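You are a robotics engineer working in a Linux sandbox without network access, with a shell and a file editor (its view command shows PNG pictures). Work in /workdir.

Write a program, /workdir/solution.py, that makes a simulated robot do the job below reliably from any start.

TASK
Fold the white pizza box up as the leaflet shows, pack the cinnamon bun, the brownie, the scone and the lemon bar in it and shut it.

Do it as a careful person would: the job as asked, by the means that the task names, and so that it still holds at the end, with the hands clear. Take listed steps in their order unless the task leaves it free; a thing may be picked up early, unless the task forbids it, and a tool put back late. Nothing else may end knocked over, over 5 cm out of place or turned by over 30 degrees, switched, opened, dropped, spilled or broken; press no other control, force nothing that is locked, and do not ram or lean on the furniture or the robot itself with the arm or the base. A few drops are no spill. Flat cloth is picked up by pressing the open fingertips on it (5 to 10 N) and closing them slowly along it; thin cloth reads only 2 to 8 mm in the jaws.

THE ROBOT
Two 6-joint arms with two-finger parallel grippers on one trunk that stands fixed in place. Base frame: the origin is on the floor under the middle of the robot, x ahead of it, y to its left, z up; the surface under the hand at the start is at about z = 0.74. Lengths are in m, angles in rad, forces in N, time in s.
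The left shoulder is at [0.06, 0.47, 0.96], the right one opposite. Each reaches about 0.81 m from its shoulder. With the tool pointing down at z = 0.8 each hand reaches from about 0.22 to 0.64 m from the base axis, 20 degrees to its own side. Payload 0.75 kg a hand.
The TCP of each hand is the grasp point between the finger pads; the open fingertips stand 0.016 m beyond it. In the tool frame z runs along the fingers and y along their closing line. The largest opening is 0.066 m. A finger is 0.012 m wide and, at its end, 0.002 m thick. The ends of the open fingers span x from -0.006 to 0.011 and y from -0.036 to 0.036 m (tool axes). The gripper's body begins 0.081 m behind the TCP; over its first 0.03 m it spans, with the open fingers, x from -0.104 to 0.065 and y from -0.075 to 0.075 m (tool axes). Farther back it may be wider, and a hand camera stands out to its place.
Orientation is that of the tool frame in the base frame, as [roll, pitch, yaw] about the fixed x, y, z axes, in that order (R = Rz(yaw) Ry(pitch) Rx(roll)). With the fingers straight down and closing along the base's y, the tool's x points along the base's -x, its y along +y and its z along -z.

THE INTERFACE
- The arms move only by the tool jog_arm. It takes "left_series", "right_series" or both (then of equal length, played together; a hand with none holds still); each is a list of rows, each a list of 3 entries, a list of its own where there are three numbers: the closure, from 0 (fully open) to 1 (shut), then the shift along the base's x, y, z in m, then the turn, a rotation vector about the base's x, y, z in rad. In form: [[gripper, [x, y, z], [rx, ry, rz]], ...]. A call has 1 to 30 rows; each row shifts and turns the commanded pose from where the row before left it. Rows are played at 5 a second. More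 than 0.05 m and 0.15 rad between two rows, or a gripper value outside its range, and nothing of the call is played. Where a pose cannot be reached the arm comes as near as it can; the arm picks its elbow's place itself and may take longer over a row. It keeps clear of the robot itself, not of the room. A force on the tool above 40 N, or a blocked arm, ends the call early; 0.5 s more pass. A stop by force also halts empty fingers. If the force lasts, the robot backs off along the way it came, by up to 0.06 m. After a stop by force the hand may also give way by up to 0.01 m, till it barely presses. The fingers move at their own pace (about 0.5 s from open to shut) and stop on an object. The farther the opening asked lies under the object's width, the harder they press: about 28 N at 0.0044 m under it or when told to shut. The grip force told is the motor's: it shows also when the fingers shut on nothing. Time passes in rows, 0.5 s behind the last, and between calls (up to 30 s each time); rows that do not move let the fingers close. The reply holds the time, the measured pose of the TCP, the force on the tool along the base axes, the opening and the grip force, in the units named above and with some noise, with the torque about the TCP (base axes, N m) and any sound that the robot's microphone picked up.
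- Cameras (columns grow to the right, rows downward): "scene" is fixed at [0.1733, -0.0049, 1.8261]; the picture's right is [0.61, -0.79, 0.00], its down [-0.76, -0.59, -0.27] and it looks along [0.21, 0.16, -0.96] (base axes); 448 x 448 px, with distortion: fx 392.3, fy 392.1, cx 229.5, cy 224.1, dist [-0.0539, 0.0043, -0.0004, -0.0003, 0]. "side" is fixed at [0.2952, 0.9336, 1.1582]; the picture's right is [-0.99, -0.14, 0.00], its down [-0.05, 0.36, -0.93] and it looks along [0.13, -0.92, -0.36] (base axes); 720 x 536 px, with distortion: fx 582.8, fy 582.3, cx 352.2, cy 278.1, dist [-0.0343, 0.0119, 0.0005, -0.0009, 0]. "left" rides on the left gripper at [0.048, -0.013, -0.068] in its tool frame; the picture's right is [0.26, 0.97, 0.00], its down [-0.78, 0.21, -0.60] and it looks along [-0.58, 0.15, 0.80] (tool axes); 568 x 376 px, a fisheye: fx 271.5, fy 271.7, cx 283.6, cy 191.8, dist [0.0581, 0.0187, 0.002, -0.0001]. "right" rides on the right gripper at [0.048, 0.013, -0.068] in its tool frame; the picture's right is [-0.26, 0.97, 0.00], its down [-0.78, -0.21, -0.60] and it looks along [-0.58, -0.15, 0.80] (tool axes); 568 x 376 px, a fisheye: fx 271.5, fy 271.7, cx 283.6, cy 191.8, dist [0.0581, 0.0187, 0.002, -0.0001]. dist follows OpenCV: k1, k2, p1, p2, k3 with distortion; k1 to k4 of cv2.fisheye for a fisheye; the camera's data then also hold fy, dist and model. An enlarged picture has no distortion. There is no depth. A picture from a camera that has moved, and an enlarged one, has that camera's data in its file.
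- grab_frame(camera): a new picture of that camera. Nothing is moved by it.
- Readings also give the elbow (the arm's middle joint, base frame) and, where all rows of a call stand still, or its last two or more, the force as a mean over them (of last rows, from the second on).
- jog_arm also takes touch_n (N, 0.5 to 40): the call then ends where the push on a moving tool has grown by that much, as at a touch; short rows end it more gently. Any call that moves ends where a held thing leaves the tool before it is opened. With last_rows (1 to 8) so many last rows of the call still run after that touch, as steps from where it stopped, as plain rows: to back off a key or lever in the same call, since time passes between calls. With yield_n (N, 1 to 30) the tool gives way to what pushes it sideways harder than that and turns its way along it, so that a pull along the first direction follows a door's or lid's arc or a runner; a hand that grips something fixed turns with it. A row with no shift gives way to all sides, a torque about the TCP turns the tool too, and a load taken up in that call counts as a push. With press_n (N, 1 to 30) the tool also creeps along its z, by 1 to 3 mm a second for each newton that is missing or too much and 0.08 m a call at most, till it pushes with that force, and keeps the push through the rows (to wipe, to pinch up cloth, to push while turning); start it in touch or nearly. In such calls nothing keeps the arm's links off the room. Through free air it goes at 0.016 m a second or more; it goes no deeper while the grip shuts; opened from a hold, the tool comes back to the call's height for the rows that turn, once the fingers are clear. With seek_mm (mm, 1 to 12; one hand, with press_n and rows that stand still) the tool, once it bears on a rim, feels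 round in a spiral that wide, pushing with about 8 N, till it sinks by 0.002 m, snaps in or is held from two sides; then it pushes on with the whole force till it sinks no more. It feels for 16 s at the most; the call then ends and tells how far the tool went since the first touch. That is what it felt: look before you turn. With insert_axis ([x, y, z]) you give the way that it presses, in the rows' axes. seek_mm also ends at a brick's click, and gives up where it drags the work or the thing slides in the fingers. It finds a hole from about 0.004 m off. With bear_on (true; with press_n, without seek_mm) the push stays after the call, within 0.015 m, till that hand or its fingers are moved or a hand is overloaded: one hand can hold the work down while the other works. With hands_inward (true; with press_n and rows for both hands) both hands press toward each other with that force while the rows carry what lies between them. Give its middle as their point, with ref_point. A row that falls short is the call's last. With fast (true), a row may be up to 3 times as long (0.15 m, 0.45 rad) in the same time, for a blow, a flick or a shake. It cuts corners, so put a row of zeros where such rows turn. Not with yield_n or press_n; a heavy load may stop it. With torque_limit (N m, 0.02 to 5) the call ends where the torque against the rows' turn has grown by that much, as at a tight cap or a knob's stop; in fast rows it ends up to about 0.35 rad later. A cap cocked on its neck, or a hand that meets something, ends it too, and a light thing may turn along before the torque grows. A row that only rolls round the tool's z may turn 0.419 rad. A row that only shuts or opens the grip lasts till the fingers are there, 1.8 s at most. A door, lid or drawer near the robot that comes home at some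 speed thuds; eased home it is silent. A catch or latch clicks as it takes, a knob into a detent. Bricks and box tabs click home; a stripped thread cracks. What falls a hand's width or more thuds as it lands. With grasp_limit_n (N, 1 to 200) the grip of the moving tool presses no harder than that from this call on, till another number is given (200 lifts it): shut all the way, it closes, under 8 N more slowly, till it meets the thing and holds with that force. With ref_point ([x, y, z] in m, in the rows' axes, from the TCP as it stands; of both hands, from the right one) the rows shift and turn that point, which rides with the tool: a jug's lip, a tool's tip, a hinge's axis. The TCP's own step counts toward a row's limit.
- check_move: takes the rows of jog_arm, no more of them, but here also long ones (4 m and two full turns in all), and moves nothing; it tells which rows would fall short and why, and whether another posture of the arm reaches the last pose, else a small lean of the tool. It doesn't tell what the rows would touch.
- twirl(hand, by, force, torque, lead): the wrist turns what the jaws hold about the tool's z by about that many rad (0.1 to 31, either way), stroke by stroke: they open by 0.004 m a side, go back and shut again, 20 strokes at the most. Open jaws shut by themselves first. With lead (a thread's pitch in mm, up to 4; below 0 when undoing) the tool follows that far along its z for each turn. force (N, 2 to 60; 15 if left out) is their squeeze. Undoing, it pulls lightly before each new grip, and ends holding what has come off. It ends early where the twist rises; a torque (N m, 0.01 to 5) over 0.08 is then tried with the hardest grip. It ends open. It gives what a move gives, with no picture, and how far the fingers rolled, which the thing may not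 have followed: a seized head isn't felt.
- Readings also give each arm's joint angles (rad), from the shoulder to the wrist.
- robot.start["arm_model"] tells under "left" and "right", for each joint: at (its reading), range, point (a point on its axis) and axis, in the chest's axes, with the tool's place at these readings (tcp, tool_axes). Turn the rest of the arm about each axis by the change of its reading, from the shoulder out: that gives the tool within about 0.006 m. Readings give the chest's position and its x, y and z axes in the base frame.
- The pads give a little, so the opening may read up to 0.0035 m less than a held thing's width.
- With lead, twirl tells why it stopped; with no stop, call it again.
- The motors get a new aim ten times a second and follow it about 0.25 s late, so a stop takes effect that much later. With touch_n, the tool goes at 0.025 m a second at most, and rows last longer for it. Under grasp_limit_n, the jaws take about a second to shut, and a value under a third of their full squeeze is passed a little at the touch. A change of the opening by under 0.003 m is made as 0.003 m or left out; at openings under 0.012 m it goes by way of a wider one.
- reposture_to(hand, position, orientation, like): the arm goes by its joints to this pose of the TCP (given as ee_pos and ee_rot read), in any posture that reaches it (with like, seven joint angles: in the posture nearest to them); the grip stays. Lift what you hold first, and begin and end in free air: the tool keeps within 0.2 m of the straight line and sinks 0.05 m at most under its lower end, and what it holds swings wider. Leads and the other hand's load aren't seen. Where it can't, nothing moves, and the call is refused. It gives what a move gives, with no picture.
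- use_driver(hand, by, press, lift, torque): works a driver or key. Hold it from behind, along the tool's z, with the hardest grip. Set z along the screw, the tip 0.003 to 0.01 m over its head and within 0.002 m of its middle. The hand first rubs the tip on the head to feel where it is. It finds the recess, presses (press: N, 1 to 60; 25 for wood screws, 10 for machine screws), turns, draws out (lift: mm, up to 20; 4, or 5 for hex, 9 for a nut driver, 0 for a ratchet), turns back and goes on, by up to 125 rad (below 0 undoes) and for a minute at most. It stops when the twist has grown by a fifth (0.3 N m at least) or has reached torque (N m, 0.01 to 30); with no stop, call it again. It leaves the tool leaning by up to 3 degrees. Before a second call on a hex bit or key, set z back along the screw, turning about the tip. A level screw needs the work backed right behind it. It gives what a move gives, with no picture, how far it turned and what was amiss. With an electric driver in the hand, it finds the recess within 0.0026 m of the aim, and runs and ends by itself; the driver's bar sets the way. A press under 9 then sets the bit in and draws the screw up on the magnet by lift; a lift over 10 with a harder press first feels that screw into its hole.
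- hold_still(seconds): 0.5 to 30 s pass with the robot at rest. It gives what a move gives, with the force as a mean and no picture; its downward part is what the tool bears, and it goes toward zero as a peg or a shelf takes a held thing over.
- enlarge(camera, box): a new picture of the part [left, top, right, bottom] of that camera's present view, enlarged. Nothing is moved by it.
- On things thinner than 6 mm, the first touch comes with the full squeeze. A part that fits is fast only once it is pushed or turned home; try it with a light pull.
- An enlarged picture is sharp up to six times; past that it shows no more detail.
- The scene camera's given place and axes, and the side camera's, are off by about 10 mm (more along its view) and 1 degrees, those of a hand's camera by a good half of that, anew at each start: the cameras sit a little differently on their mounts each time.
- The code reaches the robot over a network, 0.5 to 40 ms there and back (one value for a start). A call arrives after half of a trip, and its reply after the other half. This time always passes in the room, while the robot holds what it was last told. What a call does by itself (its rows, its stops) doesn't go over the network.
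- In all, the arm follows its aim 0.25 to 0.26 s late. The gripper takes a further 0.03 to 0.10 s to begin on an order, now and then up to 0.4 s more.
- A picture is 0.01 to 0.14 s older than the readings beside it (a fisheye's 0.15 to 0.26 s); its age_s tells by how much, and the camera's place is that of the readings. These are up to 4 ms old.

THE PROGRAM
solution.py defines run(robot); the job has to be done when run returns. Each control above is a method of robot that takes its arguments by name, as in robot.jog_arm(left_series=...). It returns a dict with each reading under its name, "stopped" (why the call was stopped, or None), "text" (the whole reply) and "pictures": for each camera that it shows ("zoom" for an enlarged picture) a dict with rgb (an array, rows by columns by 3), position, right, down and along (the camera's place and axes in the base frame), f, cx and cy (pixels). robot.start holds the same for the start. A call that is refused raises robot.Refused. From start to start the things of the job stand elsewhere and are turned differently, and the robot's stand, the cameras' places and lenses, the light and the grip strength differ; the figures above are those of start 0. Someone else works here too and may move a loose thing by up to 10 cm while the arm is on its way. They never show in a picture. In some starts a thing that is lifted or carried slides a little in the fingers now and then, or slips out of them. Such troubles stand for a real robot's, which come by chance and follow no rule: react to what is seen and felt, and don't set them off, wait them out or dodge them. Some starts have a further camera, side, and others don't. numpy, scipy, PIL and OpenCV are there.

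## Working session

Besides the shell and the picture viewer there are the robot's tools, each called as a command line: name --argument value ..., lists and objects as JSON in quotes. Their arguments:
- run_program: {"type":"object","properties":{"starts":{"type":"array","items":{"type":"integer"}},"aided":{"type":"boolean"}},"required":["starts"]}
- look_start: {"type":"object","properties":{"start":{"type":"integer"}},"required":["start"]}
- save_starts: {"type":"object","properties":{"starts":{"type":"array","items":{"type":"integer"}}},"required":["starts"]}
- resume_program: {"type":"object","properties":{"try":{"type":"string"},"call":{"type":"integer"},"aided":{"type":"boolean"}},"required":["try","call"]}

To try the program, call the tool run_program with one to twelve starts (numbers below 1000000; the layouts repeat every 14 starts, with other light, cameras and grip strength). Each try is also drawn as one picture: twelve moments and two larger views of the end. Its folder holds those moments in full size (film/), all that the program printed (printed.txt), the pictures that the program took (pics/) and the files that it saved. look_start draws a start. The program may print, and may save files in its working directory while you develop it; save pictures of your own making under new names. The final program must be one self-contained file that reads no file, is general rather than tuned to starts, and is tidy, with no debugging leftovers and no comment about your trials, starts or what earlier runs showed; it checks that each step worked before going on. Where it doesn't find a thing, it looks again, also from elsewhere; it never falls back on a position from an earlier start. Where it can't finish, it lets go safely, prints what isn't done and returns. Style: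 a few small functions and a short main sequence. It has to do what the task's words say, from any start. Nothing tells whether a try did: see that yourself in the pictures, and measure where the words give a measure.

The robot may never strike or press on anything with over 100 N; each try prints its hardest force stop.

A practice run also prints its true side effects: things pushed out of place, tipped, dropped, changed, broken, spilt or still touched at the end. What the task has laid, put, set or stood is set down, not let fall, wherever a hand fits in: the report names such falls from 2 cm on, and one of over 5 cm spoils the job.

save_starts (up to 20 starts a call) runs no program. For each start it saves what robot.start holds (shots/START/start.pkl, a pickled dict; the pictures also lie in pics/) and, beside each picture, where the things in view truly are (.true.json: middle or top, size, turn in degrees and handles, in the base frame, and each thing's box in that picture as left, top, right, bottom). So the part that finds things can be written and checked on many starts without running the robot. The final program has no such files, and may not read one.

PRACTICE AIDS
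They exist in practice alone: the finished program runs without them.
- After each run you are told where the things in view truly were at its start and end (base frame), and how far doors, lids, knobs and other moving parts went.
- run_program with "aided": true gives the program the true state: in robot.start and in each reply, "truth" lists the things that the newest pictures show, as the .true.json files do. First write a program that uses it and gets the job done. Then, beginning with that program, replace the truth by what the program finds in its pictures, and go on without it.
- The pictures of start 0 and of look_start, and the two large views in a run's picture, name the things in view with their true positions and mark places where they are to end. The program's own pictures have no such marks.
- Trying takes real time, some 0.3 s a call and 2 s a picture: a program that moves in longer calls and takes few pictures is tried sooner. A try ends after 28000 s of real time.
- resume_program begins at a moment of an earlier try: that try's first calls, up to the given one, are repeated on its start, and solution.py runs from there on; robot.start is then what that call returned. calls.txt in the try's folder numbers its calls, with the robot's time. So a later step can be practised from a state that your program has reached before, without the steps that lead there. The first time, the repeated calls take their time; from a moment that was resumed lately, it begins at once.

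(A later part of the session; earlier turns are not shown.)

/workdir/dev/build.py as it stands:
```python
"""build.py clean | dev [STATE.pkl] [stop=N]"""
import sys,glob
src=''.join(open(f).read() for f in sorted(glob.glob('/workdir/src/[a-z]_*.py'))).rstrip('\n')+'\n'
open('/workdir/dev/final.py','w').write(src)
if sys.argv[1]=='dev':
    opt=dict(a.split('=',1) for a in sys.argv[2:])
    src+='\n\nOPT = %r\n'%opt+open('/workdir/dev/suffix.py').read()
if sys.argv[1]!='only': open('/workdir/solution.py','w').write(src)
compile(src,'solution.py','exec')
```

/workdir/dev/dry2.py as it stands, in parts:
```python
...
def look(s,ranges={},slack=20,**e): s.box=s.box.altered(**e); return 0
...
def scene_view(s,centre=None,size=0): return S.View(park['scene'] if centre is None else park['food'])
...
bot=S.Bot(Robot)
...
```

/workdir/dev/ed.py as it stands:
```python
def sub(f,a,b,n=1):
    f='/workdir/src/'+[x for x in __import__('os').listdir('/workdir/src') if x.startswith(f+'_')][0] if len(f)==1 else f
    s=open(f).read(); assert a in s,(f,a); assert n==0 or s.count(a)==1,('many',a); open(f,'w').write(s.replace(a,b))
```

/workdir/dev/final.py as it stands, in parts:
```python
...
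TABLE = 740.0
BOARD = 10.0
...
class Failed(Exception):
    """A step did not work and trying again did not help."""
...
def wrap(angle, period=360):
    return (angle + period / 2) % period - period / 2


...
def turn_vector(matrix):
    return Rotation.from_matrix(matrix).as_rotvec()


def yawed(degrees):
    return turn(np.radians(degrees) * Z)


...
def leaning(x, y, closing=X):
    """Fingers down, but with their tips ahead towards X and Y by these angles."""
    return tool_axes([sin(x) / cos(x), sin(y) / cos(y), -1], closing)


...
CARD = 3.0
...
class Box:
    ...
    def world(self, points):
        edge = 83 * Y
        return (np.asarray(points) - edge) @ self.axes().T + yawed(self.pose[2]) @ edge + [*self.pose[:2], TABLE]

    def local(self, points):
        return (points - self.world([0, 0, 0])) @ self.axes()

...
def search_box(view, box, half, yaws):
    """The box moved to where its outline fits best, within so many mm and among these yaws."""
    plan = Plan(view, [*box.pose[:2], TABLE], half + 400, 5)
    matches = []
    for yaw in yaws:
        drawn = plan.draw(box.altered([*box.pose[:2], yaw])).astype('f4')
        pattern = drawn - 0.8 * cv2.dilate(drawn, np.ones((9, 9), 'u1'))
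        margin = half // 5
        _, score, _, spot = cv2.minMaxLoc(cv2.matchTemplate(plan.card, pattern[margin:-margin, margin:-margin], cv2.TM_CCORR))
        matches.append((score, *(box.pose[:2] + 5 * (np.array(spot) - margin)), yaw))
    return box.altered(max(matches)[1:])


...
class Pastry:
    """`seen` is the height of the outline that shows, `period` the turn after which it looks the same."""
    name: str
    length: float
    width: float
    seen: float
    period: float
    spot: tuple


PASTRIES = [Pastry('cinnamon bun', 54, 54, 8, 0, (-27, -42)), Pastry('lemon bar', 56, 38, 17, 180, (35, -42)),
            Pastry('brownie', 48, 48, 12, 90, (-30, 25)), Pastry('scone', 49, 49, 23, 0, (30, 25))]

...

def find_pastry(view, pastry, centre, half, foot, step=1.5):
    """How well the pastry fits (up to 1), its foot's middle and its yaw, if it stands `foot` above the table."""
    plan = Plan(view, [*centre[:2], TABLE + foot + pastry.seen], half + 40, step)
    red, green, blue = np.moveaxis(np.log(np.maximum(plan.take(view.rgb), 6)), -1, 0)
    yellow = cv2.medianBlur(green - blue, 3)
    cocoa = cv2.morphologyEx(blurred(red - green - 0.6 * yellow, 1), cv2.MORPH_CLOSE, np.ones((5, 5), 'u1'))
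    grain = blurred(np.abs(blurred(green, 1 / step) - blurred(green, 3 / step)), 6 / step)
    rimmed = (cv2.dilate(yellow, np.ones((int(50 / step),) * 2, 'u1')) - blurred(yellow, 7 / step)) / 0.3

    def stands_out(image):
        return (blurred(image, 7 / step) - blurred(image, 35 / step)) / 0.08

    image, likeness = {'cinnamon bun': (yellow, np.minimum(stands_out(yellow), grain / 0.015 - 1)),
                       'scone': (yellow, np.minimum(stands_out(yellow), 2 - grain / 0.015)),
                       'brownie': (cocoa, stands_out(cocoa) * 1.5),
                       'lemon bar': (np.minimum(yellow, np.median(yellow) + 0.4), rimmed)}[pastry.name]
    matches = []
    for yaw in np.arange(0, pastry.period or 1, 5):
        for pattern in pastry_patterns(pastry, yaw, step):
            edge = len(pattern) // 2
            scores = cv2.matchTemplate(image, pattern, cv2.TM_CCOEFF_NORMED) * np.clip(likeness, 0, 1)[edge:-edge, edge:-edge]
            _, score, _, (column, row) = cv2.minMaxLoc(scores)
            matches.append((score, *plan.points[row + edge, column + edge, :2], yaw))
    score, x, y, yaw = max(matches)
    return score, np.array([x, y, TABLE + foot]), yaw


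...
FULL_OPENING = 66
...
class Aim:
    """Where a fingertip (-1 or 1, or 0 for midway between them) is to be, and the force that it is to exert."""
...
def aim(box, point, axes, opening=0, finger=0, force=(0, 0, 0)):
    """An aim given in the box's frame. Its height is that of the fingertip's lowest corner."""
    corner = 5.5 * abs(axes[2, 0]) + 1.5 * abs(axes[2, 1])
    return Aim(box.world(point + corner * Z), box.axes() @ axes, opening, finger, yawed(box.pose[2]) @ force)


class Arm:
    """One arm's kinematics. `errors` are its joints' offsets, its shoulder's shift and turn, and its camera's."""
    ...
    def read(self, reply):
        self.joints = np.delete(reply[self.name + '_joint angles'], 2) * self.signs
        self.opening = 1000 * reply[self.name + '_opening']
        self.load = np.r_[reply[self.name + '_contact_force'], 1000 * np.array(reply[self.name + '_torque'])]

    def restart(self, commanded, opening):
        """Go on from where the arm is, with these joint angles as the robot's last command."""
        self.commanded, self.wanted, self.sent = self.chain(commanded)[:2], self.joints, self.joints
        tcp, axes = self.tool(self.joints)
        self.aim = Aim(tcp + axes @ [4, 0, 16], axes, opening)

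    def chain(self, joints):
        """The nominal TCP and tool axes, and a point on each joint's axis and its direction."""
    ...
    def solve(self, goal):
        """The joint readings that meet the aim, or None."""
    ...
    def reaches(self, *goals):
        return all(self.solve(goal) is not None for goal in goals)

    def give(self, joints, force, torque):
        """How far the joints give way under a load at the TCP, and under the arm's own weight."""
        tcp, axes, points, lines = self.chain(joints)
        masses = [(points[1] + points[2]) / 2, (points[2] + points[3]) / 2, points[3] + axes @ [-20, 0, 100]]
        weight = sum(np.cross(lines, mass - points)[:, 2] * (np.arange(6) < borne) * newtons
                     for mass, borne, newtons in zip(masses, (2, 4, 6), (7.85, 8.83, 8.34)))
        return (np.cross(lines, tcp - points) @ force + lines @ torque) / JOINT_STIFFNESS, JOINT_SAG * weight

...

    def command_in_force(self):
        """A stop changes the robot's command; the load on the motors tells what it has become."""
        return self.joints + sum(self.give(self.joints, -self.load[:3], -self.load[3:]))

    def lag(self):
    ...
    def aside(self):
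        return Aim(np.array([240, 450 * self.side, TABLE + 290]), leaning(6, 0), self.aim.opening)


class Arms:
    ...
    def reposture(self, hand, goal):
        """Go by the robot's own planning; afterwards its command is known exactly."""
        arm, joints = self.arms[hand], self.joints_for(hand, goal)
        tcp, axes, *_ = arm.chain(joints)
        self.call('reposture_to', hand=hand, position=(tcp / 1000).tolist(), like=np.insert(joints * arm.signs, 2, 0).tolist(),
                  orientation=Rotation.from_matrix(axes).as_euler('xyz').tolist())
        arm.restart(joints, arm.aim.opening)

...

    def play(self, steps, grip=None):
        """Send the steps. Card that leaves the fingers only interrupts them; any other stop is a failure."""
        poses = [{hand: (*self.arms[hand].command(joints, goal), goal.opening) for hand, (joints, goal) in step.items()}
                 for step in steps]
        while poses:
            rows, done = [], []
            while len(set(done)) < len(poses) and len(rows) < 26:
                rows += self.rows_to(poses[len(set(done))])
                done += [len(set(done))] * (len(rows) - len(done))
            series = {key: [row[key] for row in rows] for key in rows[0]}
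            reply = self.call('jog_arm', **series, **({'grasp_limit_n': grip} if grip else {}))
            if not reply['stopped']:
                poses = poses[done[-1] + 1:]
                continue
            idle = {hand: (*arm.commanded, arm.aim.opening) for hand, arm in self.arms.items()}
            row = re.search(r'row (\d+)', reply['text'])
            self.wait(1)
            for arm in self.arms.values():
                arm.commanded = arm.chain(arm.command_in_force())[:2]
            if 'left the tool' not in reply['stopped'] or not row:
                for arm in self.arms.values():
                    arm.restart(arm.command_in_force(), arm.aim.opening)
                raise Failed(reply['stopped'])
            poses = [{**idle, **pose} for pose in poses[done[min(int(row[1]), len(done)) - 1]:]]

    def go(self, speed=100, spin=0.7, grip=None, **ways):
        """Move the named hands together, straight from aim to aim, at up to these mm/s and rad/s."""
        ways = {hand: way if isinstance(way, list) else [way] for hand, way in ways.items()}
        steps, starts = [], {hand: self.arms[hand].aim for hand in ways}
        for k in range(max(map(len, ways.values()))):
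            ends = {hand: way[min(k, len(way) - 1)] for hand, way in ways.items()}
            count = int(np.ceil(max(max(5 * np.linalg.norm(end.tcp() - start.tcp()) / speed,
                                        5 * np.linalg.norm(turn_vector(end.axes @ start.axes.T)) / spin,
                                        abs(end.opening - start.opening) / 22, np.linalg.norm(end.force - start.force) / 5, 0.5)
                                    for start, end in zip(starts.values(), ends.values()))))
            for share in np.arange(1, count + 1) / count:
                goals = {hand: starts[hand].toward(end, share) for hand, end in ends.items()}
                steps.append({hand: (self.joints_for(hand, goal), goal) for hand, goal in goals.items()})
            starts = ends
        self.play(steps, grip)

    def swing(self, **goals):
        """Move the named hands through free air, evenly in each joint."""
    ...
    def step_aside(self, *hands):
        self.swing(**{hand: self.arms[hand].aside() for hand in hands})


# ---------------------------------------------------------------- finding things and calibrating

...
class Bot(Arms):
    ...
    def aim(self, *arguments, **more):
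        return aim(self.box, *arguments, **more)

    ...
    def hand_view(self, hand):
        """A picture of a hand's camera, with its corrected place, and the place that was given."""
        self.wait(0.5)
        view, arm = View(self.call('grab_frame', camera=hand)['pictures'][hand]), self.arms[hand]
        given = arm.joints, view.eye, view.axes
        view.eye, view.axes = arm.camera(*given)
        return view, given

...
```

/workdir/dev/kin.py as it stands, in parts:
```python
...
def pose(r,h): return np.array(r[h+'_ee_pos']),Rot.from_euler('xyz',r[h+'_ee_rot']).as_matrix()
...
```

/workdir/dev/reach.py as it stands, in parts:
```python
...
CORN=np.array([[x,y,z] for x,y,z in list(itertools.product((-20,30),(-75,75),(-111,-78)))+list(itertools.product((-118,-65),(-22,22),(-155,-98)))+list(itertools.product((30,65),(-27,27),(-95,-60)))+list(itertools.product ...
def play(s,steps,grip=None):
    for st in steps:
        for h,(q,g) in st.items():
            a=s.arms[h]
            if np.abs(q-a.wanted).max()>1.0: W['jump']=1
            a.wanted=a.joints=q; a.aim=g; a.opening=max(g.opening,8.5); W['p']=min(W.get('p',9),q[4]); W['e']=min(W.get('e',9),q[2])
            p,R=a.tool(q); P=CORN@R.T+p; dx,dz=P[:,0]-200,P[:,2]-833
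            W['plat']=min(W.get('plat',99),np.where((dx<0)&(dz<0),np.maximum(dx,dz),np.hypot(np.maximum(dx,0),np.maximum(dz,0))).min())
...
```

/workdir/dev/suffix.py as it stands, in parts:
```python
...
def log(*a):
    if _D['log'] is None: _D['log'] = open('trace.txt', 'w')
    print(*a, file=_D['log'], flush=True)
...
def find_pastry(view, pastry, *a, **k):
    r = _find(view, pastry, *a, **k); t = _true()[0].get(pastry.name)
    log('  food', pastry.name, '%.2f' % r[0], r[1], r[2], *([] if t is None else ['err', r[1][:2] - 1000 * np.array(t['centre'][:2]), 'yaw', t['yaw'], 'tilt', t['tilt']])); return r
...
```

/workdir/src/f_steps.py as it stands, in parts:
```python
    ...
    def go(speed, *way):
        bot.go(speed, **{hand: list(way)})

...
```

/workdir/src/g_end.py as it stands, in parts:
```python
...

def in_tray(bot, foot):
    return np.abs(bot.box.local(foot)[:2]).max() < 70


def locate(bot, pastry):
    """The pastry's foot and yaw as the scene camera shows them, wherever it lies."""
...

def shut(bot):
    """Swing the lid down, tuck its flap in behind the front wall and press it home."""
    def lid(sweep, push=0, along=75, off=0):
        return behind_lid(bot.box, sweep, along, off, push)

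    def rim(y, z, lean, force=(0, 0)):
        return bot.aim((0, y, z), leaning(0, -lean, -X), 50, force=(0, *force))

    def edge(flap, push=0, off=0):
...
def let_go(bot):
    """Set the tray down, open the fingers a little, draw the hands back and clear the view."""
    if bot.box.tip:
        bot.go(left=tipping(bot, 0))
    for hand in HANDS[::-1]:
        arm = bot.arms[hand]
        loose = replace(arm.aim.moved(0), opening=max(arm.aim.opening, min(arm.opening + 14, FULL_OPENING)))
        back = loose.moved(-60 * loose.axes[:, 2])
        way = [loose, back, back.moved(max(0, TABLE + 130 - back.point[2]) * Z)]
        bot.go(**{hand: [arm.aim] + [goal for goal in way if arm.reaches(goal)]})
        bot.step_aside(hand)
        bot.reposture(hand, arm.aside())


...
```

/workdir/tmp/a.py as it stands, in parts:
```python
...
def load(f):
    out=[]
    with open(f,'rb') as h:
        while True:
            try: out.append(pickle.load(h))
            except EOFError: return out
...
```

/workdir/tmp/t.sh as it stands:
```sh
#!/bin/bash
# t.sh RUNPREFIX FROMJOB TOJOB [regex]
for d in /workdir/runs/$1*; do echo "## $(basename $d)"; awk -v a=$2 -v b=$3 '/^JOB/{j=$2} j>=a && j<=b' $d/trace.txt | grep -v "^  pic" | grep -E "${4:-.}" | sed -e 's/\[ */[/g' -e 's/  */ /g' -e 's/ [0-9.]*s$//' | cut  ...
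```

```bash
cd /workdir && cat > tmp/est2.py <<'E'
import sys,pickle,glob,numpy as np
sys.path.append('/workdir/dev'); import final as S
np.set_printoptions(linewidth=220,suppress=True,precision=2)
start=pickle.load(open('/workdir/shots/1/start.pkl','rb'))
D={h:[] for h in S.HANDS}
for n,d in enumerate(sorted(glob.glob('/workdir/runs/062*'))):
    L=[]
    with open(d+'/log.pkl','rb') as f:
        while True:
            try: L.append(pickle.load(f))
            except EOFError: break
    for r in L:
        if r['stopped']: break
        if r['control']!='hold_still' or r['call']<5: continue
        for h in S.HANDS:
            a=S.Arm(h,start); x=r[h]; q=x['q']
            qc=a.solve(S.Aim(x['cmd'][0]+x['cmd'][1]@[4,0,16],x['cmd'][1]))
            if qc is None: continue
            pu,sag=a.give(q,-x['load'][:3],-x['load'][3:])
            D[h].append((qc-q,pu,sag,x['heading'],n))
for h in S.HANDS:
    dq,pu,sag,hd,n=map(np.array,zip(*D[h])); print(h,len(dq))
    for j in range(6):
        out=[]
        for A in (np.c_[pu[:,j],sag[:,j]+1e-9,np.ones(len(n))*1e-3], np.c_[pu[:,j],sag[:,j]+1e-9,np.ones(len(n))*1e-3,hd[:,j]*1e-3]):
            c=np.linalg.lstsq(A,dq[:,j],rcond=1e-4)[0]; out+= [c,'res %.1f'%(1000*np.std(A@c-dq[:,j]))]
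        print(j,'now %.1f'%(1000*np.sqrt(np.mean((pu+sag-dq)[:,j]**2))),*out,'per run',np.array([np.polyfit(pu[n==k,j],(dq-sag)[n==k,j],1)[0] for k in range(4)]))
E
python3 tmp/est2.py
```

```text
left 186
0 now 7.5 [ 0.68 -0.   -2.33] res 6.6 [ 0.59 -0.   -2.44  2.13] res 6.3 per run [0.67 0.58 0.65 0.7 ]
1 now 12.4 [ 0.85  0.26 -5.88] res 8.2 [0.81 0.89 4.99 9.28] res 5.0 per run [0.96 1.01 0.93 0.92]
2 now 11.1 [  0.73  -2.57 -37.42] res 8.3 [  0.63  -2.42 -35.88   2.68] res 8.0 per run [0.6  0.67 0.9  0.76]
3 now 6.2 [1.06 0.63 0.78] res 5.8 [1.03 0.62 0.48 1.44] res 5.6 per run [1.14 1.16 0.93 1.3 ]
4 now 10.9 [ 0.21 -0.48  0.83] res 6.4 [ 0.21 -0.52  0.72  0.44] res 6.4 per run [0.42 0.01 0.13 0.19]
5 now 8.0 [ 1.2  -0.   -2.08] res 7.6 [ 0.96 -0.   -2.37  1.62] res 7.5 per run [1.26 0.71 1.78 0.78]
right 186
0 now 6.2 [0.77 0.   2.7 ] res 5.4 [0.65 0.   2.88 1.65] res 5.2 per run [1.05 0.71 0.58 0.71]
1 now 8.8 [ 0.87  0.39 -6.42] res 7.6 [0.79 1.16 5.48 9.57] res 4.7 per run [1.05 0.99 0.93 0.94]
2 now 6.1 [ 0.86  1.   -0.55] res 5.6 [0.71 2.18 8.9  3.36] res 5.2 per run [0.69 0.78 0.88 0.96]
3 now 4.5 [ 0.82  0.75 -1.38] res 4.4 [ 0.8   0.5  -0.43  1.9 ] res 4.1 per run [1.12 0.88 0.79 0.77]
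4 now 9.1 [ 0.01 -0.75 -0.44] res 5.3 [ 0.03 -0.62 -0.65  1.76] res 5.0 per run [ 0.28  0.16  0.01 -0.01]
5 now 7.6 [1.44 0.   3.19] res 6.8 [1.06 0.   3.57 1.56] res 6.7 per run [2.29 0.85 1.38 0.8 ]
```

```bash
cd /workdir && cat > tmp/est3.py <<'E'
import sys,pickle,glob,numpy as np
sys.path.append('/workdir/dev'); import final as S
np.set_printoptions(linewidth=220,suppress=True,precision=1)
start=pickle.load(open('/workdir/shots/1/start.pkl','rb'))
for d in sorted(glob.glob('/workdir/runs/06[0-2]*')):
    L=[]
    try:
      with open(d+'/log.pkl','rb') as f:
        while True:
            try: L.append(pickle.load(f))
            except EOFError: break
    except OSError: continue
    for i,r in enumerate(L[:-2]):
        if not r['stopped']: continue
        print(d[-11:],r['call'],r['where'],r['stopped'][:70])
        for h in S.HANDS:
            a=S.Arm(h,start); o=[]
            x=L[i+1][h]; a.joints=x['q']; a.load=x['load']; pe,Re=a.chain(a.command_in_force())[:2]
            for x in (L[i][h],L[i+1][h]):
                p,R=a.chain(x['q'])[:2]; o.append('%s%s'%((p-pe).round(),(1000*S.turn_vector(R@Re.T)).round()))
            dr=[]
            for rr in L[:i][::-1],L[i+2:]:
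              for s in rr:
                x=s[h]; p,R=a.chain(x['wanted'])[:2]; p2,R2=a.chain(x['q'])[:2]
                if abs(abs(p[1])-450)<30 and p[2]>1000 and np.linalg.norm(p2-p)<30: dr.append((p2-p,S.turn_vector(R2@R.T))); break
            print('  ',h,'q-est',*o,'true-est',*( [(dr[1][0]-dr[0][0]).round(),(1000*(dr[1][1]-dr[0][1])).round()] if len(dr)==2 else []))
E
python3 tmp/est3.py
```

```text
061_start15 219 roll_front:994 stopped in row 2 (left hand): the held thing left the tool; the comman
   left q-est [ -5.   4. -15.][24. 22. -1.] [ -5.   4. -15.][24. 22. -1.] true-est [ 2. -2.  3.] [-8. -8. 19.]
   right q-est [ -5.  -1. -10.][-14.  23.   1.] [ -5.  -1. -10.][-14.  23.   1.] true-est [-2.  1. -4.] [-4.  3.  1.]
061_start15 241 roll_front:985 stopped in row 17 (right hand): the force on the tool passed its limit
   left q-est [-1.  1. -3.][ 4. 11. -1.] [-1.  1. -3.][ 4. 11. -1.] true-est [ 2. -2.  2.] [ -2. -12.   1.]
   right q-est [-3. -2. -9.][-11.  15.  -2.] [-2. -1. -9.][-8.  9. -1.] true-est [3. 3. 4.] [  4. -16.   5.]
061_start15 249 roll_front:985 stopped in row 17 (right hand): the force on the tool passed its limit
   left q-est [-1.  1. -3.][ 3. 10.  1.] [-1.  1. -3.][ 3. 10.  1.] true-est [ 0. -1.  0.] [ 3. -1. -3.]
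   right q-est [ -2.  -5. -10.][-15.  20.  -7.] [ -1.  -5. -11.][-15.  14.  -5.] true-est [ 3. -2. -0.] [  4. -20.   1.]
061_start17 234 roll_front:1004 stopped in row 2 (left hand): the force on the tool passed its limit a
   left q-est [ -3.  11. -20.][39. 27.  7.] [ -3.  10. -20.][38. 26.  6.] true-est [-2.  4. -7.] [ 7. -8.  4.]
   right q-est [ -5.  -3. -11.][-17.  25.   1.] [ -5.  -3. -11.][-17.  25.   1.] true-est [ 0. -2. -2.] [ 0.  4. -7.]
062_start29 219 roll_front:1044 stopped in row 4 (left hand): the held thing left the tool; the comman
   left q-est [ -0.   1. -11.][ 5.  3. -1.] [ -1.   1. -11.][ 5.  5. -0.] true-est [ 2. -8.  3.] [-10.  23.  -1.]
   right q-est [ -4.  -3. -11.][-15.  23.  -1.] [ -4.  -3. -11.][-15.  23.  -1.] true-est [-3. -1. -1.] [ 3.  9. -7.]
062_start30 230 roll_front:1041 stopped in row 2 (left hand): the held thing left the tool; the comman
   left q-est [-10.   8. -24.][45. 37. -4.] [-10.   8. -24.][47. 38. -4.] true-est [-5.  1. -8.] [ 18. -19.   4.]
   right q-est [ -7.  -1. -12.][-17.  27.   7.] [ -7.  -1. -12.][-17.  27.   7.] true-est [-2. -1. -1.] [-6. 10.  6.]
062_start30 424 shut:1294 stopped in row 7 (right hand): the force on the tool passed its limit 
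   left q-est [  0.   7. -10.][18. 13.  9.] [  0.   6. -10.][17. 14. 12.] true-est [ 7. -4.  5.] [-17.  26.   2.]
   right q-est [  2.  -4. -13.][-17.  14.  -7.] [  2.  -4. -13.][-17.  14.  -7.] true-est [4. 1. 4.] [  5. -16.   3.]
```

```bash
cd /workdir && python3 - <<'E'
s=open('tmp/est3.py').read()
s=s.replace("""            for x in (L[i][h],L[i+1][h]):
                p,R=a.chain(x['q'])[:2]; o.append""","""            pu,sag=a.give(a.joints,-a.load[:3],-a.load[3:])
            for qq in (a.joints+sag,a.joints+sag+0.5*pu):
                p,R=a.chain(qq)[:2]; o.append""")
exec(s)
E
```

```text
061_start15 219 roll_front:994 stopped in row 2 (left hand): the held thing left the tool; the comman
   left q-est [-1. -2.  3.][-5. -2. -2.] [-0. -1.  1.][-2. -1. -1.] true-est [ 2. -2.  3.] [-8. -8. 19.]
   right q-est [-1.  1.  0.][2. 1. 1.] [-0.  1.  0.][1. 1. 0.] true-est [-2.  1. -4.] [-4.  3.  1.]
061_start15 241 roll_front:985 stopped in row 17 (right hand): the force on the tool passed its limit
   left q-est [ 0. -0.  0.][-0. -1. -1.] [ 0. -0.  0.][-0. -1. -0.] true-est [ 2. -2.  2.] [ -2. -12.   1.]
   right q-est [3. 3. 2.][ 10. -11.  -1.] [2. 2. 1.][ 5. -6. -1.] true-est [3. 3. 4.] [  4. -16.   5.]
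061_start15 249 roll_front:985 stopped in row 17 (right hand): the force on the tool passed its limit
   left q-est [ 0. -0.  1.][-1. -3.  1.] [ 0. -0.  0.][-1. -1.  0.] true-est [ 0. -1.  0.] [ 3. -1. -3.]
   right q-est [ 4. -1.  1.][ 3. -6. -5.] [ 2. -0.  0.][ 2. -3. -2.] true-est [ 3. -2. -0.] [  4. -20.   1.]
061_start17 234 roll_front:1004 stopped in row 2 (left hand): the force on the tool passed its limit a
   left q-est [ 2.  4. -2.][8. 3. 5.] [ 1.  2. -1.][4. 2. 2.] true-est [-2.  4. -7.] [ 7. -8.  4.]
   right q-est [-1. -1. -1.][-2.  3.  0.] [-0. -0. -0.][-1.  2.  0.] true-est [ 0. -2. -2.] [ 0.  4. -7.]
062_start29 219 roll_front:1044 stopped in row 4 (left hand): the held thing left the tool; the comman
   left q-est [ 4. -5.  7.][-24. -18.  -1.] [ 2. -3.  3.][-12.  -9.  -1.] true-est [ 2. -8.  3.] [-10.  23.  -1.]
   right q-est [ 0. -0. -0.][-0.  1. -2.] [ 0. -0. -0.][-0.  0. -1.] true-est [-3. -1. -1.] [ 3.  9. -7.]
062_start30 230 roll_front:1041 stopped in row 2 (left hand): the held thing left the tool; the comman
   left q-est [-5.  2. -6.][17. 14. -4.] [-3.  1. -3.][ 8.  7. -2.] true-est [-5.  1. -8.] [ 18. -19.   4.]
   right q-est [-3.  1. -1.][-2.  5.  6.] [-1.  1. -0.][-1.  2.  3.] true-est [-2. -1. -1.] [-6. 10.  6.]
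062_start30 424 shut:1294 stopped in row 7 (right hand): the force on the tool passed its limit 
   left q-est [5. 3. 1.][-0. -3. 12.] [2. 1. 0.][-0. -2.  6.] true-est [ 7. -4.  5.] [-17.  26.   2.]
   right q-est [ 6. -1.  3.][  8. -11.  -9.] [ 3. -0.  2.][ 4. -5. -5.] true-est [4. 1. 4.] [  5. -16.   3.]
```

```bash
cd /workdir && tmp/t.sh 062_start29 23 23 | cut -c1-140;  tmp/t.sh 062_start31 23 23 | cut -c1-140; tmp/t.sh 062_start31 11 11 | tail -18| cut -c1-140; grep -h heard runs/062*/trace.txt
```

```text
## 062_start29
JOB 23 shut the lid call 377
c378 796s shut:1290 | l e[-11 39 66] F[4 -3 0] o51.4 | r e[-31 -14 34] F[4 1 0] o0.0
c379 799s shut:1290 | l e[4 -3 5] F[5 -3 -2] o51.4 | r e[0 0 -2] F[4 0 -2] o0.0
 L94 [397.2 17.7 -0.5] moved [0.2 -0.1 0. ] mis 0.02 err [4.2 -2.3 -0.5]
c381 801s shut:1292 | l e[1 -2 3] F[-1 0 -11] o51.4 | r e[-1 1 -2] F[3 2 -2] o0.0
c382 804s shut:1293 | r e[2 -5 -3] F[5 6 -1] o0.0
c383 806s shut:1294 | r e[2 -5 -3] F[5 7 -2] o0.0
c384 808s shut:1295 | l e[3 -4 5] F[4 -4 0] o51.4
c385 809s shut:1296 | r e[1 -5 -3] F[4 6 -2] o0.0
 L95 [398.5 19.3 0.1] moved [1.3 1.6 0.6] mis 0.02 err [5.5 -1.7 0.1] lid=66/65
c387 812s shut:1299 | l e[3 -1 3] F[5 -5 -1] o51.8
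c388 813s shut:1300 | l e[3 -4 4] F[3 -7 2] o51.4 | r e[0 -5 -3] F[5 7 -8] o0.0
c389 816s shut:1301 | l e[1 -6 3] F[3 -8 2] o51.4 | r e[0 -5 -2] F[4 6 -8] o0.0
c390 817s shut:1302 | l e[1 -7 6] F[-3 -1 -1] o51.8 | r e[0 -5 -3] F[6 9 -4] o0.0
c391 818s shut:1303 | l e[0 -7 5] F[-2 0 0] o51.4 | r e[0 -5 -3] F[5 8 -4] o0.0
c392 820s shut:1304 | l e[-3 -9 6] F[-3 3 2] o51.4 | r e[2 -9 -15] F[3 7 -4] o0.0
c393 822s shut:1305 | l e[-3 -9 7] F[-2 2 2] o51.4 | r e[1 -9 -15] F[4 7 -4] o0.0
c394 823s shut:1306 | l e[2 -2 7] F[-4 3 1] o51.4 | r e[0 -3 -7] F[-4 -4 3] o0.0
c395 825s shut:1307 | l e[-2 -1 -1] F[1 -2 -9] o51.4 | r e[-1 -2 -3] F[5 8 0] o0.0
c396 831s shut:1309 | l e[-2 -1 -1] F[0 -2 -9] o51.4 | r e[0 -2 -2] F[4 7 -1] o0.0
c397 833s shut:1310 | r e[-1 -2 -1] F[-6 -7 0] o0.0
c398 836s shut:1311 | l e[-1 -1 -1] F[2 -2 -9] o51.4 | r e[-1 -2 0] F[-5 -6 1] o0.0
c399 838s shut:1312 | l e[1 -3 3] F[-4 3 3] o51.4
c400 844s shut:1313 | l e[11 -14 4] F[-4 2 -2] o51.4 | r e[12 6 3] F[-4 -2 -3] o0.0
c401 844s shut:1313 | l e[1 -4 7] F[-2 2 -1] o51.4 | r e[-1 0 0] F[-3 0 -2] o0.0
 L96 [398.4 13.8 0.3] moved [-0.1 -5.5 0.2] mis 0.04 err [4.4 -2.2 -0.7] back=91/? lid=94/?
## 062_start31
JOB 23 shut the lid call 386
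c387 806s shut:1290 | l e[-17 50 79] F[3 -2 -1] o49.1 | r e[-37 -20 46] F[4 0 0] o0.0
c388 809s shut:1290 | l e[1 3 0] F[3 -4 -2] o49.1 | r e[1 0 -3] F[3 -1 -2] o0.0
 L96 [377.9 29.8 1.7] moved [0. 0.3 0. ] mis 0.06 err [-3.1 -2.2 -0.3]
c390 812s shut:1292 | l e[-2 3 1] F[1 -2 -16] o48.8 | r e[2 -1 -3] F[3 2 -3] o0.0
c391 815s shut:1293 | r e[4 -6 -4] F[5 6 -1] o0.0
c392 817s shut:1294 | r e[4 -5 -4] F[4 6 -2] o0.0
c393 819s shut:1295 | l e[-2 1 0] F[3 -3 0] o49.1
c394 820s shut:1296 | r e[5 -5 -5] F[4 7 -3] o0.0
 L97 [377.7 30.7 1.8] moved [-0.2 0.9 0. ] mis 0.04 err [-3.3 -1.3 -0.2] lid=67/68
c396 822s shut:1299 | l e[-1 2 0] F[3 -4 -1] o49.1
c397 824s shut:1300 | l e[-1 1 -1] F[3 -6 1] o48.8 | r e[4 -7 -6] F[0 3 -6] o0.0
c398 826s shut:1301 | l e[-1 0 -1] F[2 -6 2] o48.8 | r e[4 -7 -6] F[-2 2 -8] o0.0
c399 827s shut:1302 | l e[-1 -1 2] F[-1 -2 -3] o49.1 | r e[3 -6 -4] F[7 10 -6] o0.0
c400 828s shut:1303 | l e[-1 -1 2] F[-1 -2 -6] o49.1 | r e[3 -7 -5] F[7 11 -7] o0.0
c401 830s shut:1304 | l e[-5 -5 4] F[-4 4 1] o49.1 | r e[1 -10 -16] F[4 7 -5] o0.0
c402 832s shut:1305 | l e[-6 -5 4] F[-5 4 2] o49.1 | r e[1 -10 -16] F[4 6 -5] o0.0
c403 833s shut:1306 | l e[-4 2 1] F[-3 4 3] o49.1 | r e[-2 -3 -11] F[-2 -2 2] o0.0
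c404 836s shut:1307 | l e[-5 4 3] F[4 -6 -19] o48.8 | r e[0 -3 -6] F[6 8 0] o0.0
c405 841s shut:1309 | l e[-5 3 3] F[4 -5 -19] o48.8 | r e[0 -2 -6] F[3 5 -1] o0.0
c406 843s shut:1310 | r e[-2 0 -1] F[-6 -6 0] o0.0
c407 846s shut:1311 | l e[-5 3 3] F[2 -5 -18] o48.8 | r e[-2 -1 -3] F[-5 -7 1] o0.0
c408 848s shut:1312 | l e[-4 2 1] F[-4 2 2] o49.1
c409 854s shut:1313 | l e[13 -21 -5] F[-1 2 -1] o49.1 | r e[25 16 4] F[-3 -2 -2] o0.0
c410 854s shut:1313 | l e[-3 1 0] F[-3 2 -2] o49.1 | r e[-1 -1 -3] F[-2 -2 -2] o0.0
 L98 [376.6 22.4 1.1] moved [-1.2 -8.3 -0.7] mis 0.09 err [-3.4 -3.6 -0.9] rim=80/90 back=91/? lid=87/?
c220 430s roll_front:1038 | l e[0 1 1] F[2 -3 -7] o44.1
c221 432s roll_front:1039 | l e[0 1 0] F[2 -3 -6] o44.1 | r e[-2 -3 -1] F[5 6 -28] o45.2
c222 433s roll_front:1038 | l e[0 3 -1] F[3 -4 -9] o37.8
c223 434s roll_front:1039 | l e[0 2 0] F[3 -4 -7] o37.8 | r e[-2 -3 -1] F[5 5 -28] o45.2
c224 438s roll_front:1040 | r e[-1 -1 -1] F[-5 -3 2] o45.6
c225 438s roll_front:1041 | l e[-1 3 -3] F[3 -5 -6] o28.5
 L56 [413.2 -82.5 0.1] moved [0.5 4.9 -0. ] mis 0.12 err [-4.8 -1.5 -0.9] rim=90/98 inner=55/44 NS=84/91 FS=83/91
c227 441s roll_front:1044 | l e[0 2 0] F[5 -9 -4] o28.1
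c228 442s roll_front:1045 | l e[1 0 6] F[-3 6 0] o9.0
c229 445s roll_front:1046 | l e[1 0 6] F[-3 6 0] o9.0 | r e[-2 -2 0] F[-3 -2 1] o45.6
c230 446s roll_front:1049 | l e[0 0 4] F[-6 9 1] o9.0
c231 448s roll_front:1050 | l e[0 -1 5] F[-3 5 2] o9.0 | r e[-2 -2 0] F[-3 -2 2] o45.6
c232 449s roll_front:1051 | l e[-3 2 -4] F[-3 6 -17] o9.4
 >> heard: click, click
c233 452s roll_front:1052 | l e[-3 2 -4] F[-2 6 -18] o9.0 | r e[-3 -3 1] F[-3 -1 2] o45.6
c234 455s roll_front:1054 | l e[-3 2 1] F[-6 9 2] o46.0
c235 460s roll_front:1055 | l e[0 0 2] F[-2 2 -3] o46.0 | r e[-1 -1 0] F[-3 -2 -2] o45.6
 L57 [412.3 -79.8 -0.2] moved [-0.9 2.7 -0.4] mis 0.01 err [-3.7 -1.8 -0.2] NS=88/? FS=91/?
  >> heard: click, click
  >> heard: click, click
  >> heard: click, click
  >> heard: click, click
```

View /workdir/runs/062_start31/film.png

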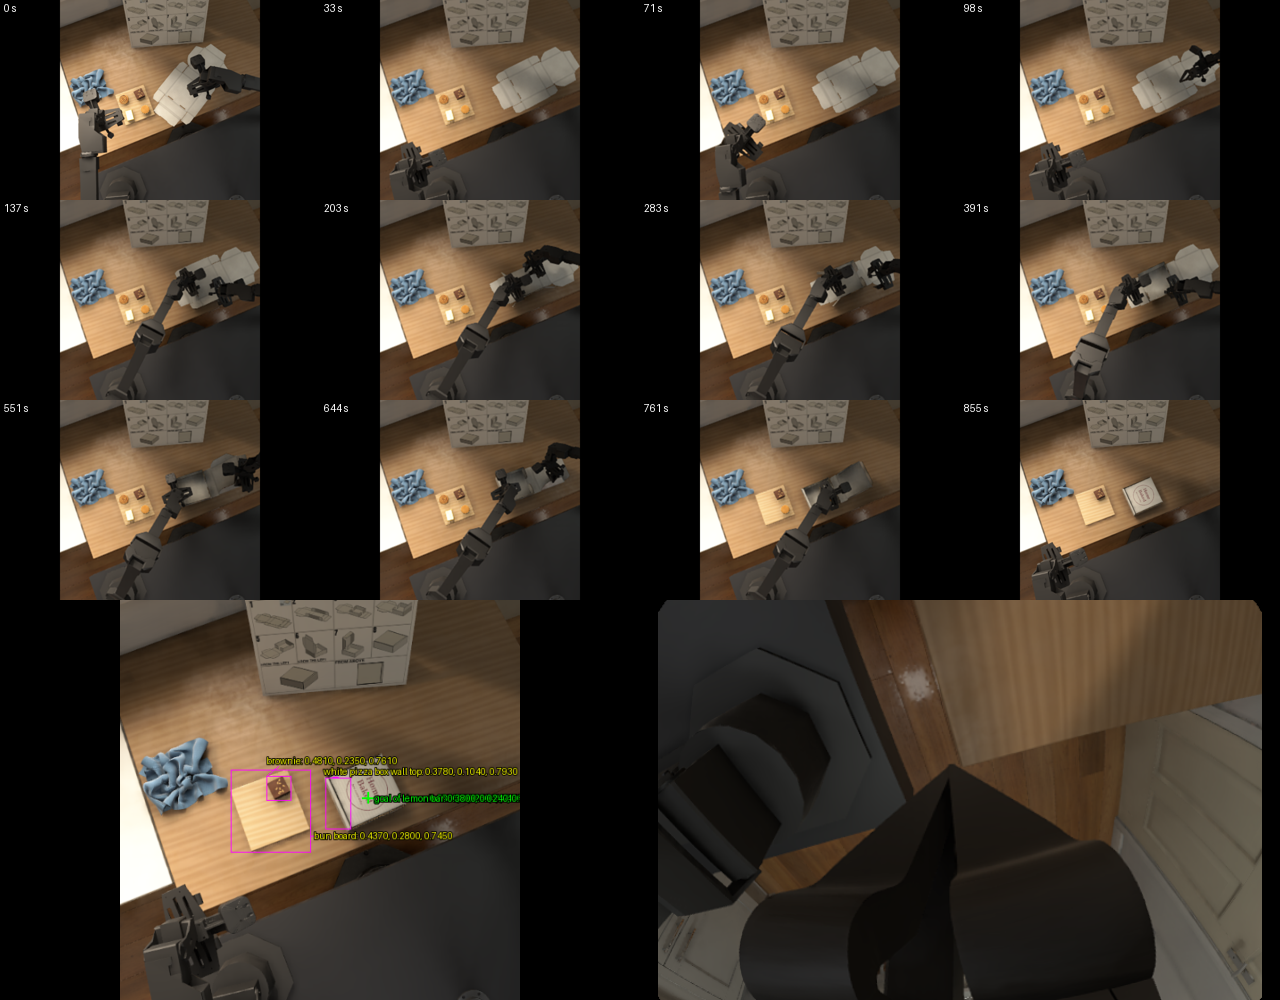

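```bash
cd /workdir && python3 - <<'E'
import re,glob,collections,numpy as np
T=collections.defaultdict(list);F=collections.defaultdict(list)
for f in glob.glob('runs/0[56]*/trace.txt'):
    for l in open(f):
        m=re.match(r'  food (.*?) (\d\.\d+) \[(.*?)\] (\d+) err \[(.*?)\]',l)
        if m:
            e=np.linalg.norm([float(x) for x in m[5].split()]); z=float(m[3].split()[2])
            (T if e<20 else F)[m[1]].append(float(m[2]))
for k in T: print(k,'true',len(T[k]),np.percentile(T[k],[0,5,25,50,100]),'false',sorted(F[k])[-8:])
E
ls dev shots | tr '\n' ' '
```

```text
cinnamon bun true 37 [0.68  0.754 0.91  0.93  0.98 ] false [0.91, 0.91, 0.91, 0.91, 0.91, 0.91, 0.94, 0.94]
lemon bar true 36 [0.59   0.6075 0.7375 0.795  0.91  ] false [0.44, 0.44, 0.77, 0.78, 0.81, 0.81, 0.81, 0.9]
brownie true 19 [0.77 0.86 0.88 0.91 0.94] false [0.91, 0.91, 0.91, 0.91, 0.91, 0.91, 0.91, 0.91]
scone true 32 [0.93 0.94 0.97 0.97 0.98] false [0.96, 0.96, 0.96, 0.96, 0.96, 0.96, 0.97, 0.98]
dev: __pycache__ an1.py an2.py an3.py an4.py an5.py an6.py blank.py build.py cam.py clear.py drift.py dry.py dry2.py ed.py final.py geom0.py geom1.py kin.py lib0.py lib1.py lib2.py model.py mont.py plot.py reach.py steps.py suffix.py tops.py trueposes.npy  shots: 0 1 10 11 12 13 2 3 4 5 6 7 8 9 
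```

```bash
cd /workdir && python3 - <<'E'
import sys; sys.path.append('dev')
from ed import sub
sub('d','''    def command_in_force(self):
        """A stop changes the robot's command; the load on the motors tells what it has become."""
        return self.joints + sum(self.give(self.joints, -self.load[:3], -self.load[3:]))
''','''    def command_after_stop(self):
        """A stop changes the robot's command to the one that keeps the arm where it is."""
        return self.joints + self.give(self.joints, np.zeros(3), np.zeros(3))[1]
''')
sub('d',"arm.commanded = arm.chain(arm.command_in_force())[:2]","arm.commanded = arm.chain(arm.command_after_stop())[:2]")
sub('d',"arm.restart(arm.command_in_force(), arm.aim.opening)","arm.restart(arm.command_after_stop(), arm.aim.opening)")
sub('d',"""        self.swing(**{hand: self.arms[hand].aside() for hand in hands})
""","""        self.swing(**{hand: self.arms[hand].aside() for hand in hands})
        for hand in hands:
            self.reposture(hand, self.arms[hand].aside())
""")
sub('g',"""        bot.step_aside(hand)
        bot.reposture(hand, arm.aside())
""","""        bot.step_aside(hand)
""")
sub('d','''    def play(self, steps, grip=None):
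        """Send the steps. Card that leaves the fingers only interrupts them; any other stop is a failure."""''','''    def play(self, steps, grip=None, carrying=False):
        """Send the steps. Card that leaves the fingers only interrupts them; any other stop is a failure."""''')
sub('d',"if 'left the tool' not in reply['stopped'] or not row:","if carrying or 'left the tool' not in reply['stopped'] or not row:")
sub('d',"def go(self, speed=100, spin=0.7, grip=None, **ways):","def go(self, speed=100, spin=0.7, grip=None, carrying=False, **ways):")
sub('d',"self.play(steps, grip)","self.play(steps, grip, carrying)")
sub('c','''    """`seen` is the height of the outline that shows, `period` the turn after which it looks the same."""''','''    """`seen` is the height of the outline that shows, `period` the turn after which it looks the same,
    `sure` the least score at which it counts as found and `spot` its place in the tray."""''')
sub('c',"    period: float\n    spot","    period: float\n    sure: float\n    spot")
sub('c',"""PASTRIES = [Pastry('cinnamon bun', 54, 54, 8, 0, (-27, -42)), Pastry('lemon bar', 56, 38, 17, 180, (35, -42)),
            Pastry('brownie', 48, 48, 12, 90, (-30, 25)), Pastry('scone', 49, 49, 23, 0, (30, 25))]""",
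"""PASTRIES = [Pastry('cinnamon bun', 54, 54, 8, 0, 0.62, (-26, -42)), Pastry('lemon bar', 56, 38, 17, 180, 0.51, (35, -42)),
            Pastry('brownie', 48, 48, 12, 90, 0.6, (-30, 25)), Pastry('scone', 49, 49, 23, 0, 0.75, (30, 25))]""")
sub('c',"def find_pastry(view, pastry, centre, half, foot, step=1.5):","def find_pastry(view, pastry, centre, half, foot, step=1.5, taken=()):")
sub('c',"""    matches = []
    for yaw in np.arange(0, pastry.period or 1, 5):""","""    for other in taken:
        likeness[np.linalg.norm(plan.points - other, axis=-1) < 42] = 0
    matches = []
    for yaw in np.arange(0, pastry.period or 1, 5):""")
s=open('src/g_end.py').read() if 'def in_tray' in open('src/g_end.py').read() else None
print(s is not None)
E
grep -n "def in_tray" src/*; grep -n "self.load" src/* dev/suffix.py | cut -c1-80
```

```text
True
src/g_end.py:3:def in_tray(bot, foot):
src/d_arms.py:58:        self.load = np.r_[reply[self.name + '_contact_force'], 
```

```bash
cd /workdir && python3 - <<'E'
s=open('src/g_end.py').read()
a=s.index('def in_tray'); b=s.index('def shut(bot)')
new='''def locate(bot, pastry, *areas):
    """The pastry's foot and yaw, from the first of these areas (centre, half width) in which it shows."""
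    bot.look({'back': (0, 70)})
    packed = [bot.box.world([*other.spot, 20]) for other in PASTRIES[:PASTRIES.index(pastry)]]
    for centre, half in areas:
        view = bot.scene_view(np.r_[centre[:2], TABLE], 2 * half + 120)
        score, foot, _ = find_pastry(view, pastry, centre, half, BOARD, taken=packed)
        if score > pastry.sure:
            on_board = np.linalg.norm(foot[:2] - bot.board) < 105
            return find_pastry(view, pastry, foot, 20, BOARD if on_board else CARD, 1, packed)[1:]
    raise Failed(f'the {pastry.name} is not to be seen')


def grip_axes(bot, pastry, foot, yaw):
    """The hand's axes over the pastry and, for the same hold on it, in the box's frame over its spot."""
    closings = bot.box.pose[2] + (wrap(yaw + 90 - bot.box.pose[2], pastry.period) if pastry.period else 0)
    for lean in (15, 22, 28, 34):
        axes = yawed(closings) @ leaning(0, -lean)
        if bot.left.reaches(*[Aim(foot + height * Z, axes) for height in (5, 80)]):
            return axes, leaning(0, -lean)
    raise Failed(f'the {pastry.name} is out of reach')


def pack(bot, pastry):
    """Carry the pastry to its spot with a light grip, and set it down there."""
    def pick(height, opening=0):
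        return Aim(foot + height * Z, axes, opening)

    def put(height, opening=0):
        return bot.aim((*pastry.spot, CARD + height), axes_in_box, opening)

    def carry(speed, *way):
        if abs(bot.left.opening + 5 - pastry.width) > 10:
            raise Failed(f'the {pastry.name} is not in the fingers')
        bot.go(speed, carrying=True, left=list(way))

    foot, yaw = locate(bot, pastry, (bot.board, 110), (bot.box.pose, 50), ((bot.box.pose[:2] + bot.board) / 2, 330))
    axes, axes_in_box = grip_axes(bot, pastry, foot, yaw)
    bot.swing(left=pick(80, FULL_OPENING))
    score, foot, yaw = find_pastry(bot.hand_view('left')[0], pastry, foot, 25, foot[2] - TABLE, 1)
    if score < 0.5:
        raise Failed(f'the {pastry.name} is not under the hand')
    axes, axes_in_box = grip_axes(bot, pastry, foot, yaw)
    bot.go(left=[pick(height, FULL_OPENING) for height in (45, 30, 9)])
    bot.go(grip=4, left=[pick(9)] * 8)
    carry(150, pick(72), put(82))
    if bot.look() > 6:
        carry(150, put(82))
    carry(100, put(30))
    carry(40, put(11))
    bot.go(left=[put(11, pastry.width + 7)] * 3 + [put(82, pastry.width + 7)])
    bot.step_aside('left')
    foot, _ = locate(bot, pastry, (bot.box.pose, 50))
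    return np.abs(bot.box.local(foot)[:2] - pastry.spot).max() < 15


'''
open('src/g_end.py','w').write(s[:a]+new+s[b:])
E
python3 dev/build.py dev && python3 dev/dry2.py 3 2>&1 | tail -7 | cut -c1-150
```

```text
  File "/workdir/dev/final.py", line 835, in slide
    bot.go(**presses(bot.box, 15, free))
    ~~~~~~^^^^^^^^^^^^^^^^^^^^^^^^^^^^^^
  File "/workdir/dev/final.py", line 601, in go
    self.play(steps, grip, carrying)
    ~~~~~~~~~^^^^^^^^^^^^^^^^^^^^^^^
TypeError: play() takes from 2 to 3 positional arguments but 4 were given
```

```bash
cd /workdir && sed -i 's/def play(s,steps,grip=None)/def play(s,steps,grip=None,carrying=False)/' dev/dry2.py dev/reach.py && grep -n "def play\|opening" dev/dry2.py | head; python3 dev/dry2.py 3 2>&1 | tail -7 | cut -c1-150
```

```text
12:    q=a.wanted if q is None else q; p,R=a.tool(q); return C.parts(a.name,p/1000,R,(a.aim.opening if op is None else op)/1000,q)
18:        for a in s.arms.values(): a.joints=a.wanted; a.opening=max(a.aim.opening,8.5)
22:def play(s,steps,grip=None,carrying=False):
27:        now.update(st); A={h:parts(s.arms[h],q,g.opening) for h,(q,g) in now.items()}
  File "/workdir/dev/dry2.py", line 72, in pack
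    S.locate=loc; S.Bot.hand_view=lambda s,h:(None,None); S.find_pastry=lambda *a:(1,f,y); return S.pack(bot,p)
                                                                                                  ~~~~~~^^^^^^^
  File "/workdir/dev/final.py", line 1268, in pack
    foot, yaw = locate(bot, pastry, (bot.board, 110), (bot.box.pose, 50), ((bot.box.pose[:2] + bot.board) / 2, 330))
                ~~~~~~^^^^^^^^^^^^^^^^^^^^^^^^^^^^^^^^^^^^^^^^^^^^^^^^^^^^^^^^^^^^^^^^^^^^^^^^^^^^^^^^^^^^^^^^^^^^^^
TypeError: pack.<locals>.loc() takes 2 positional arguments but 5 were given
```

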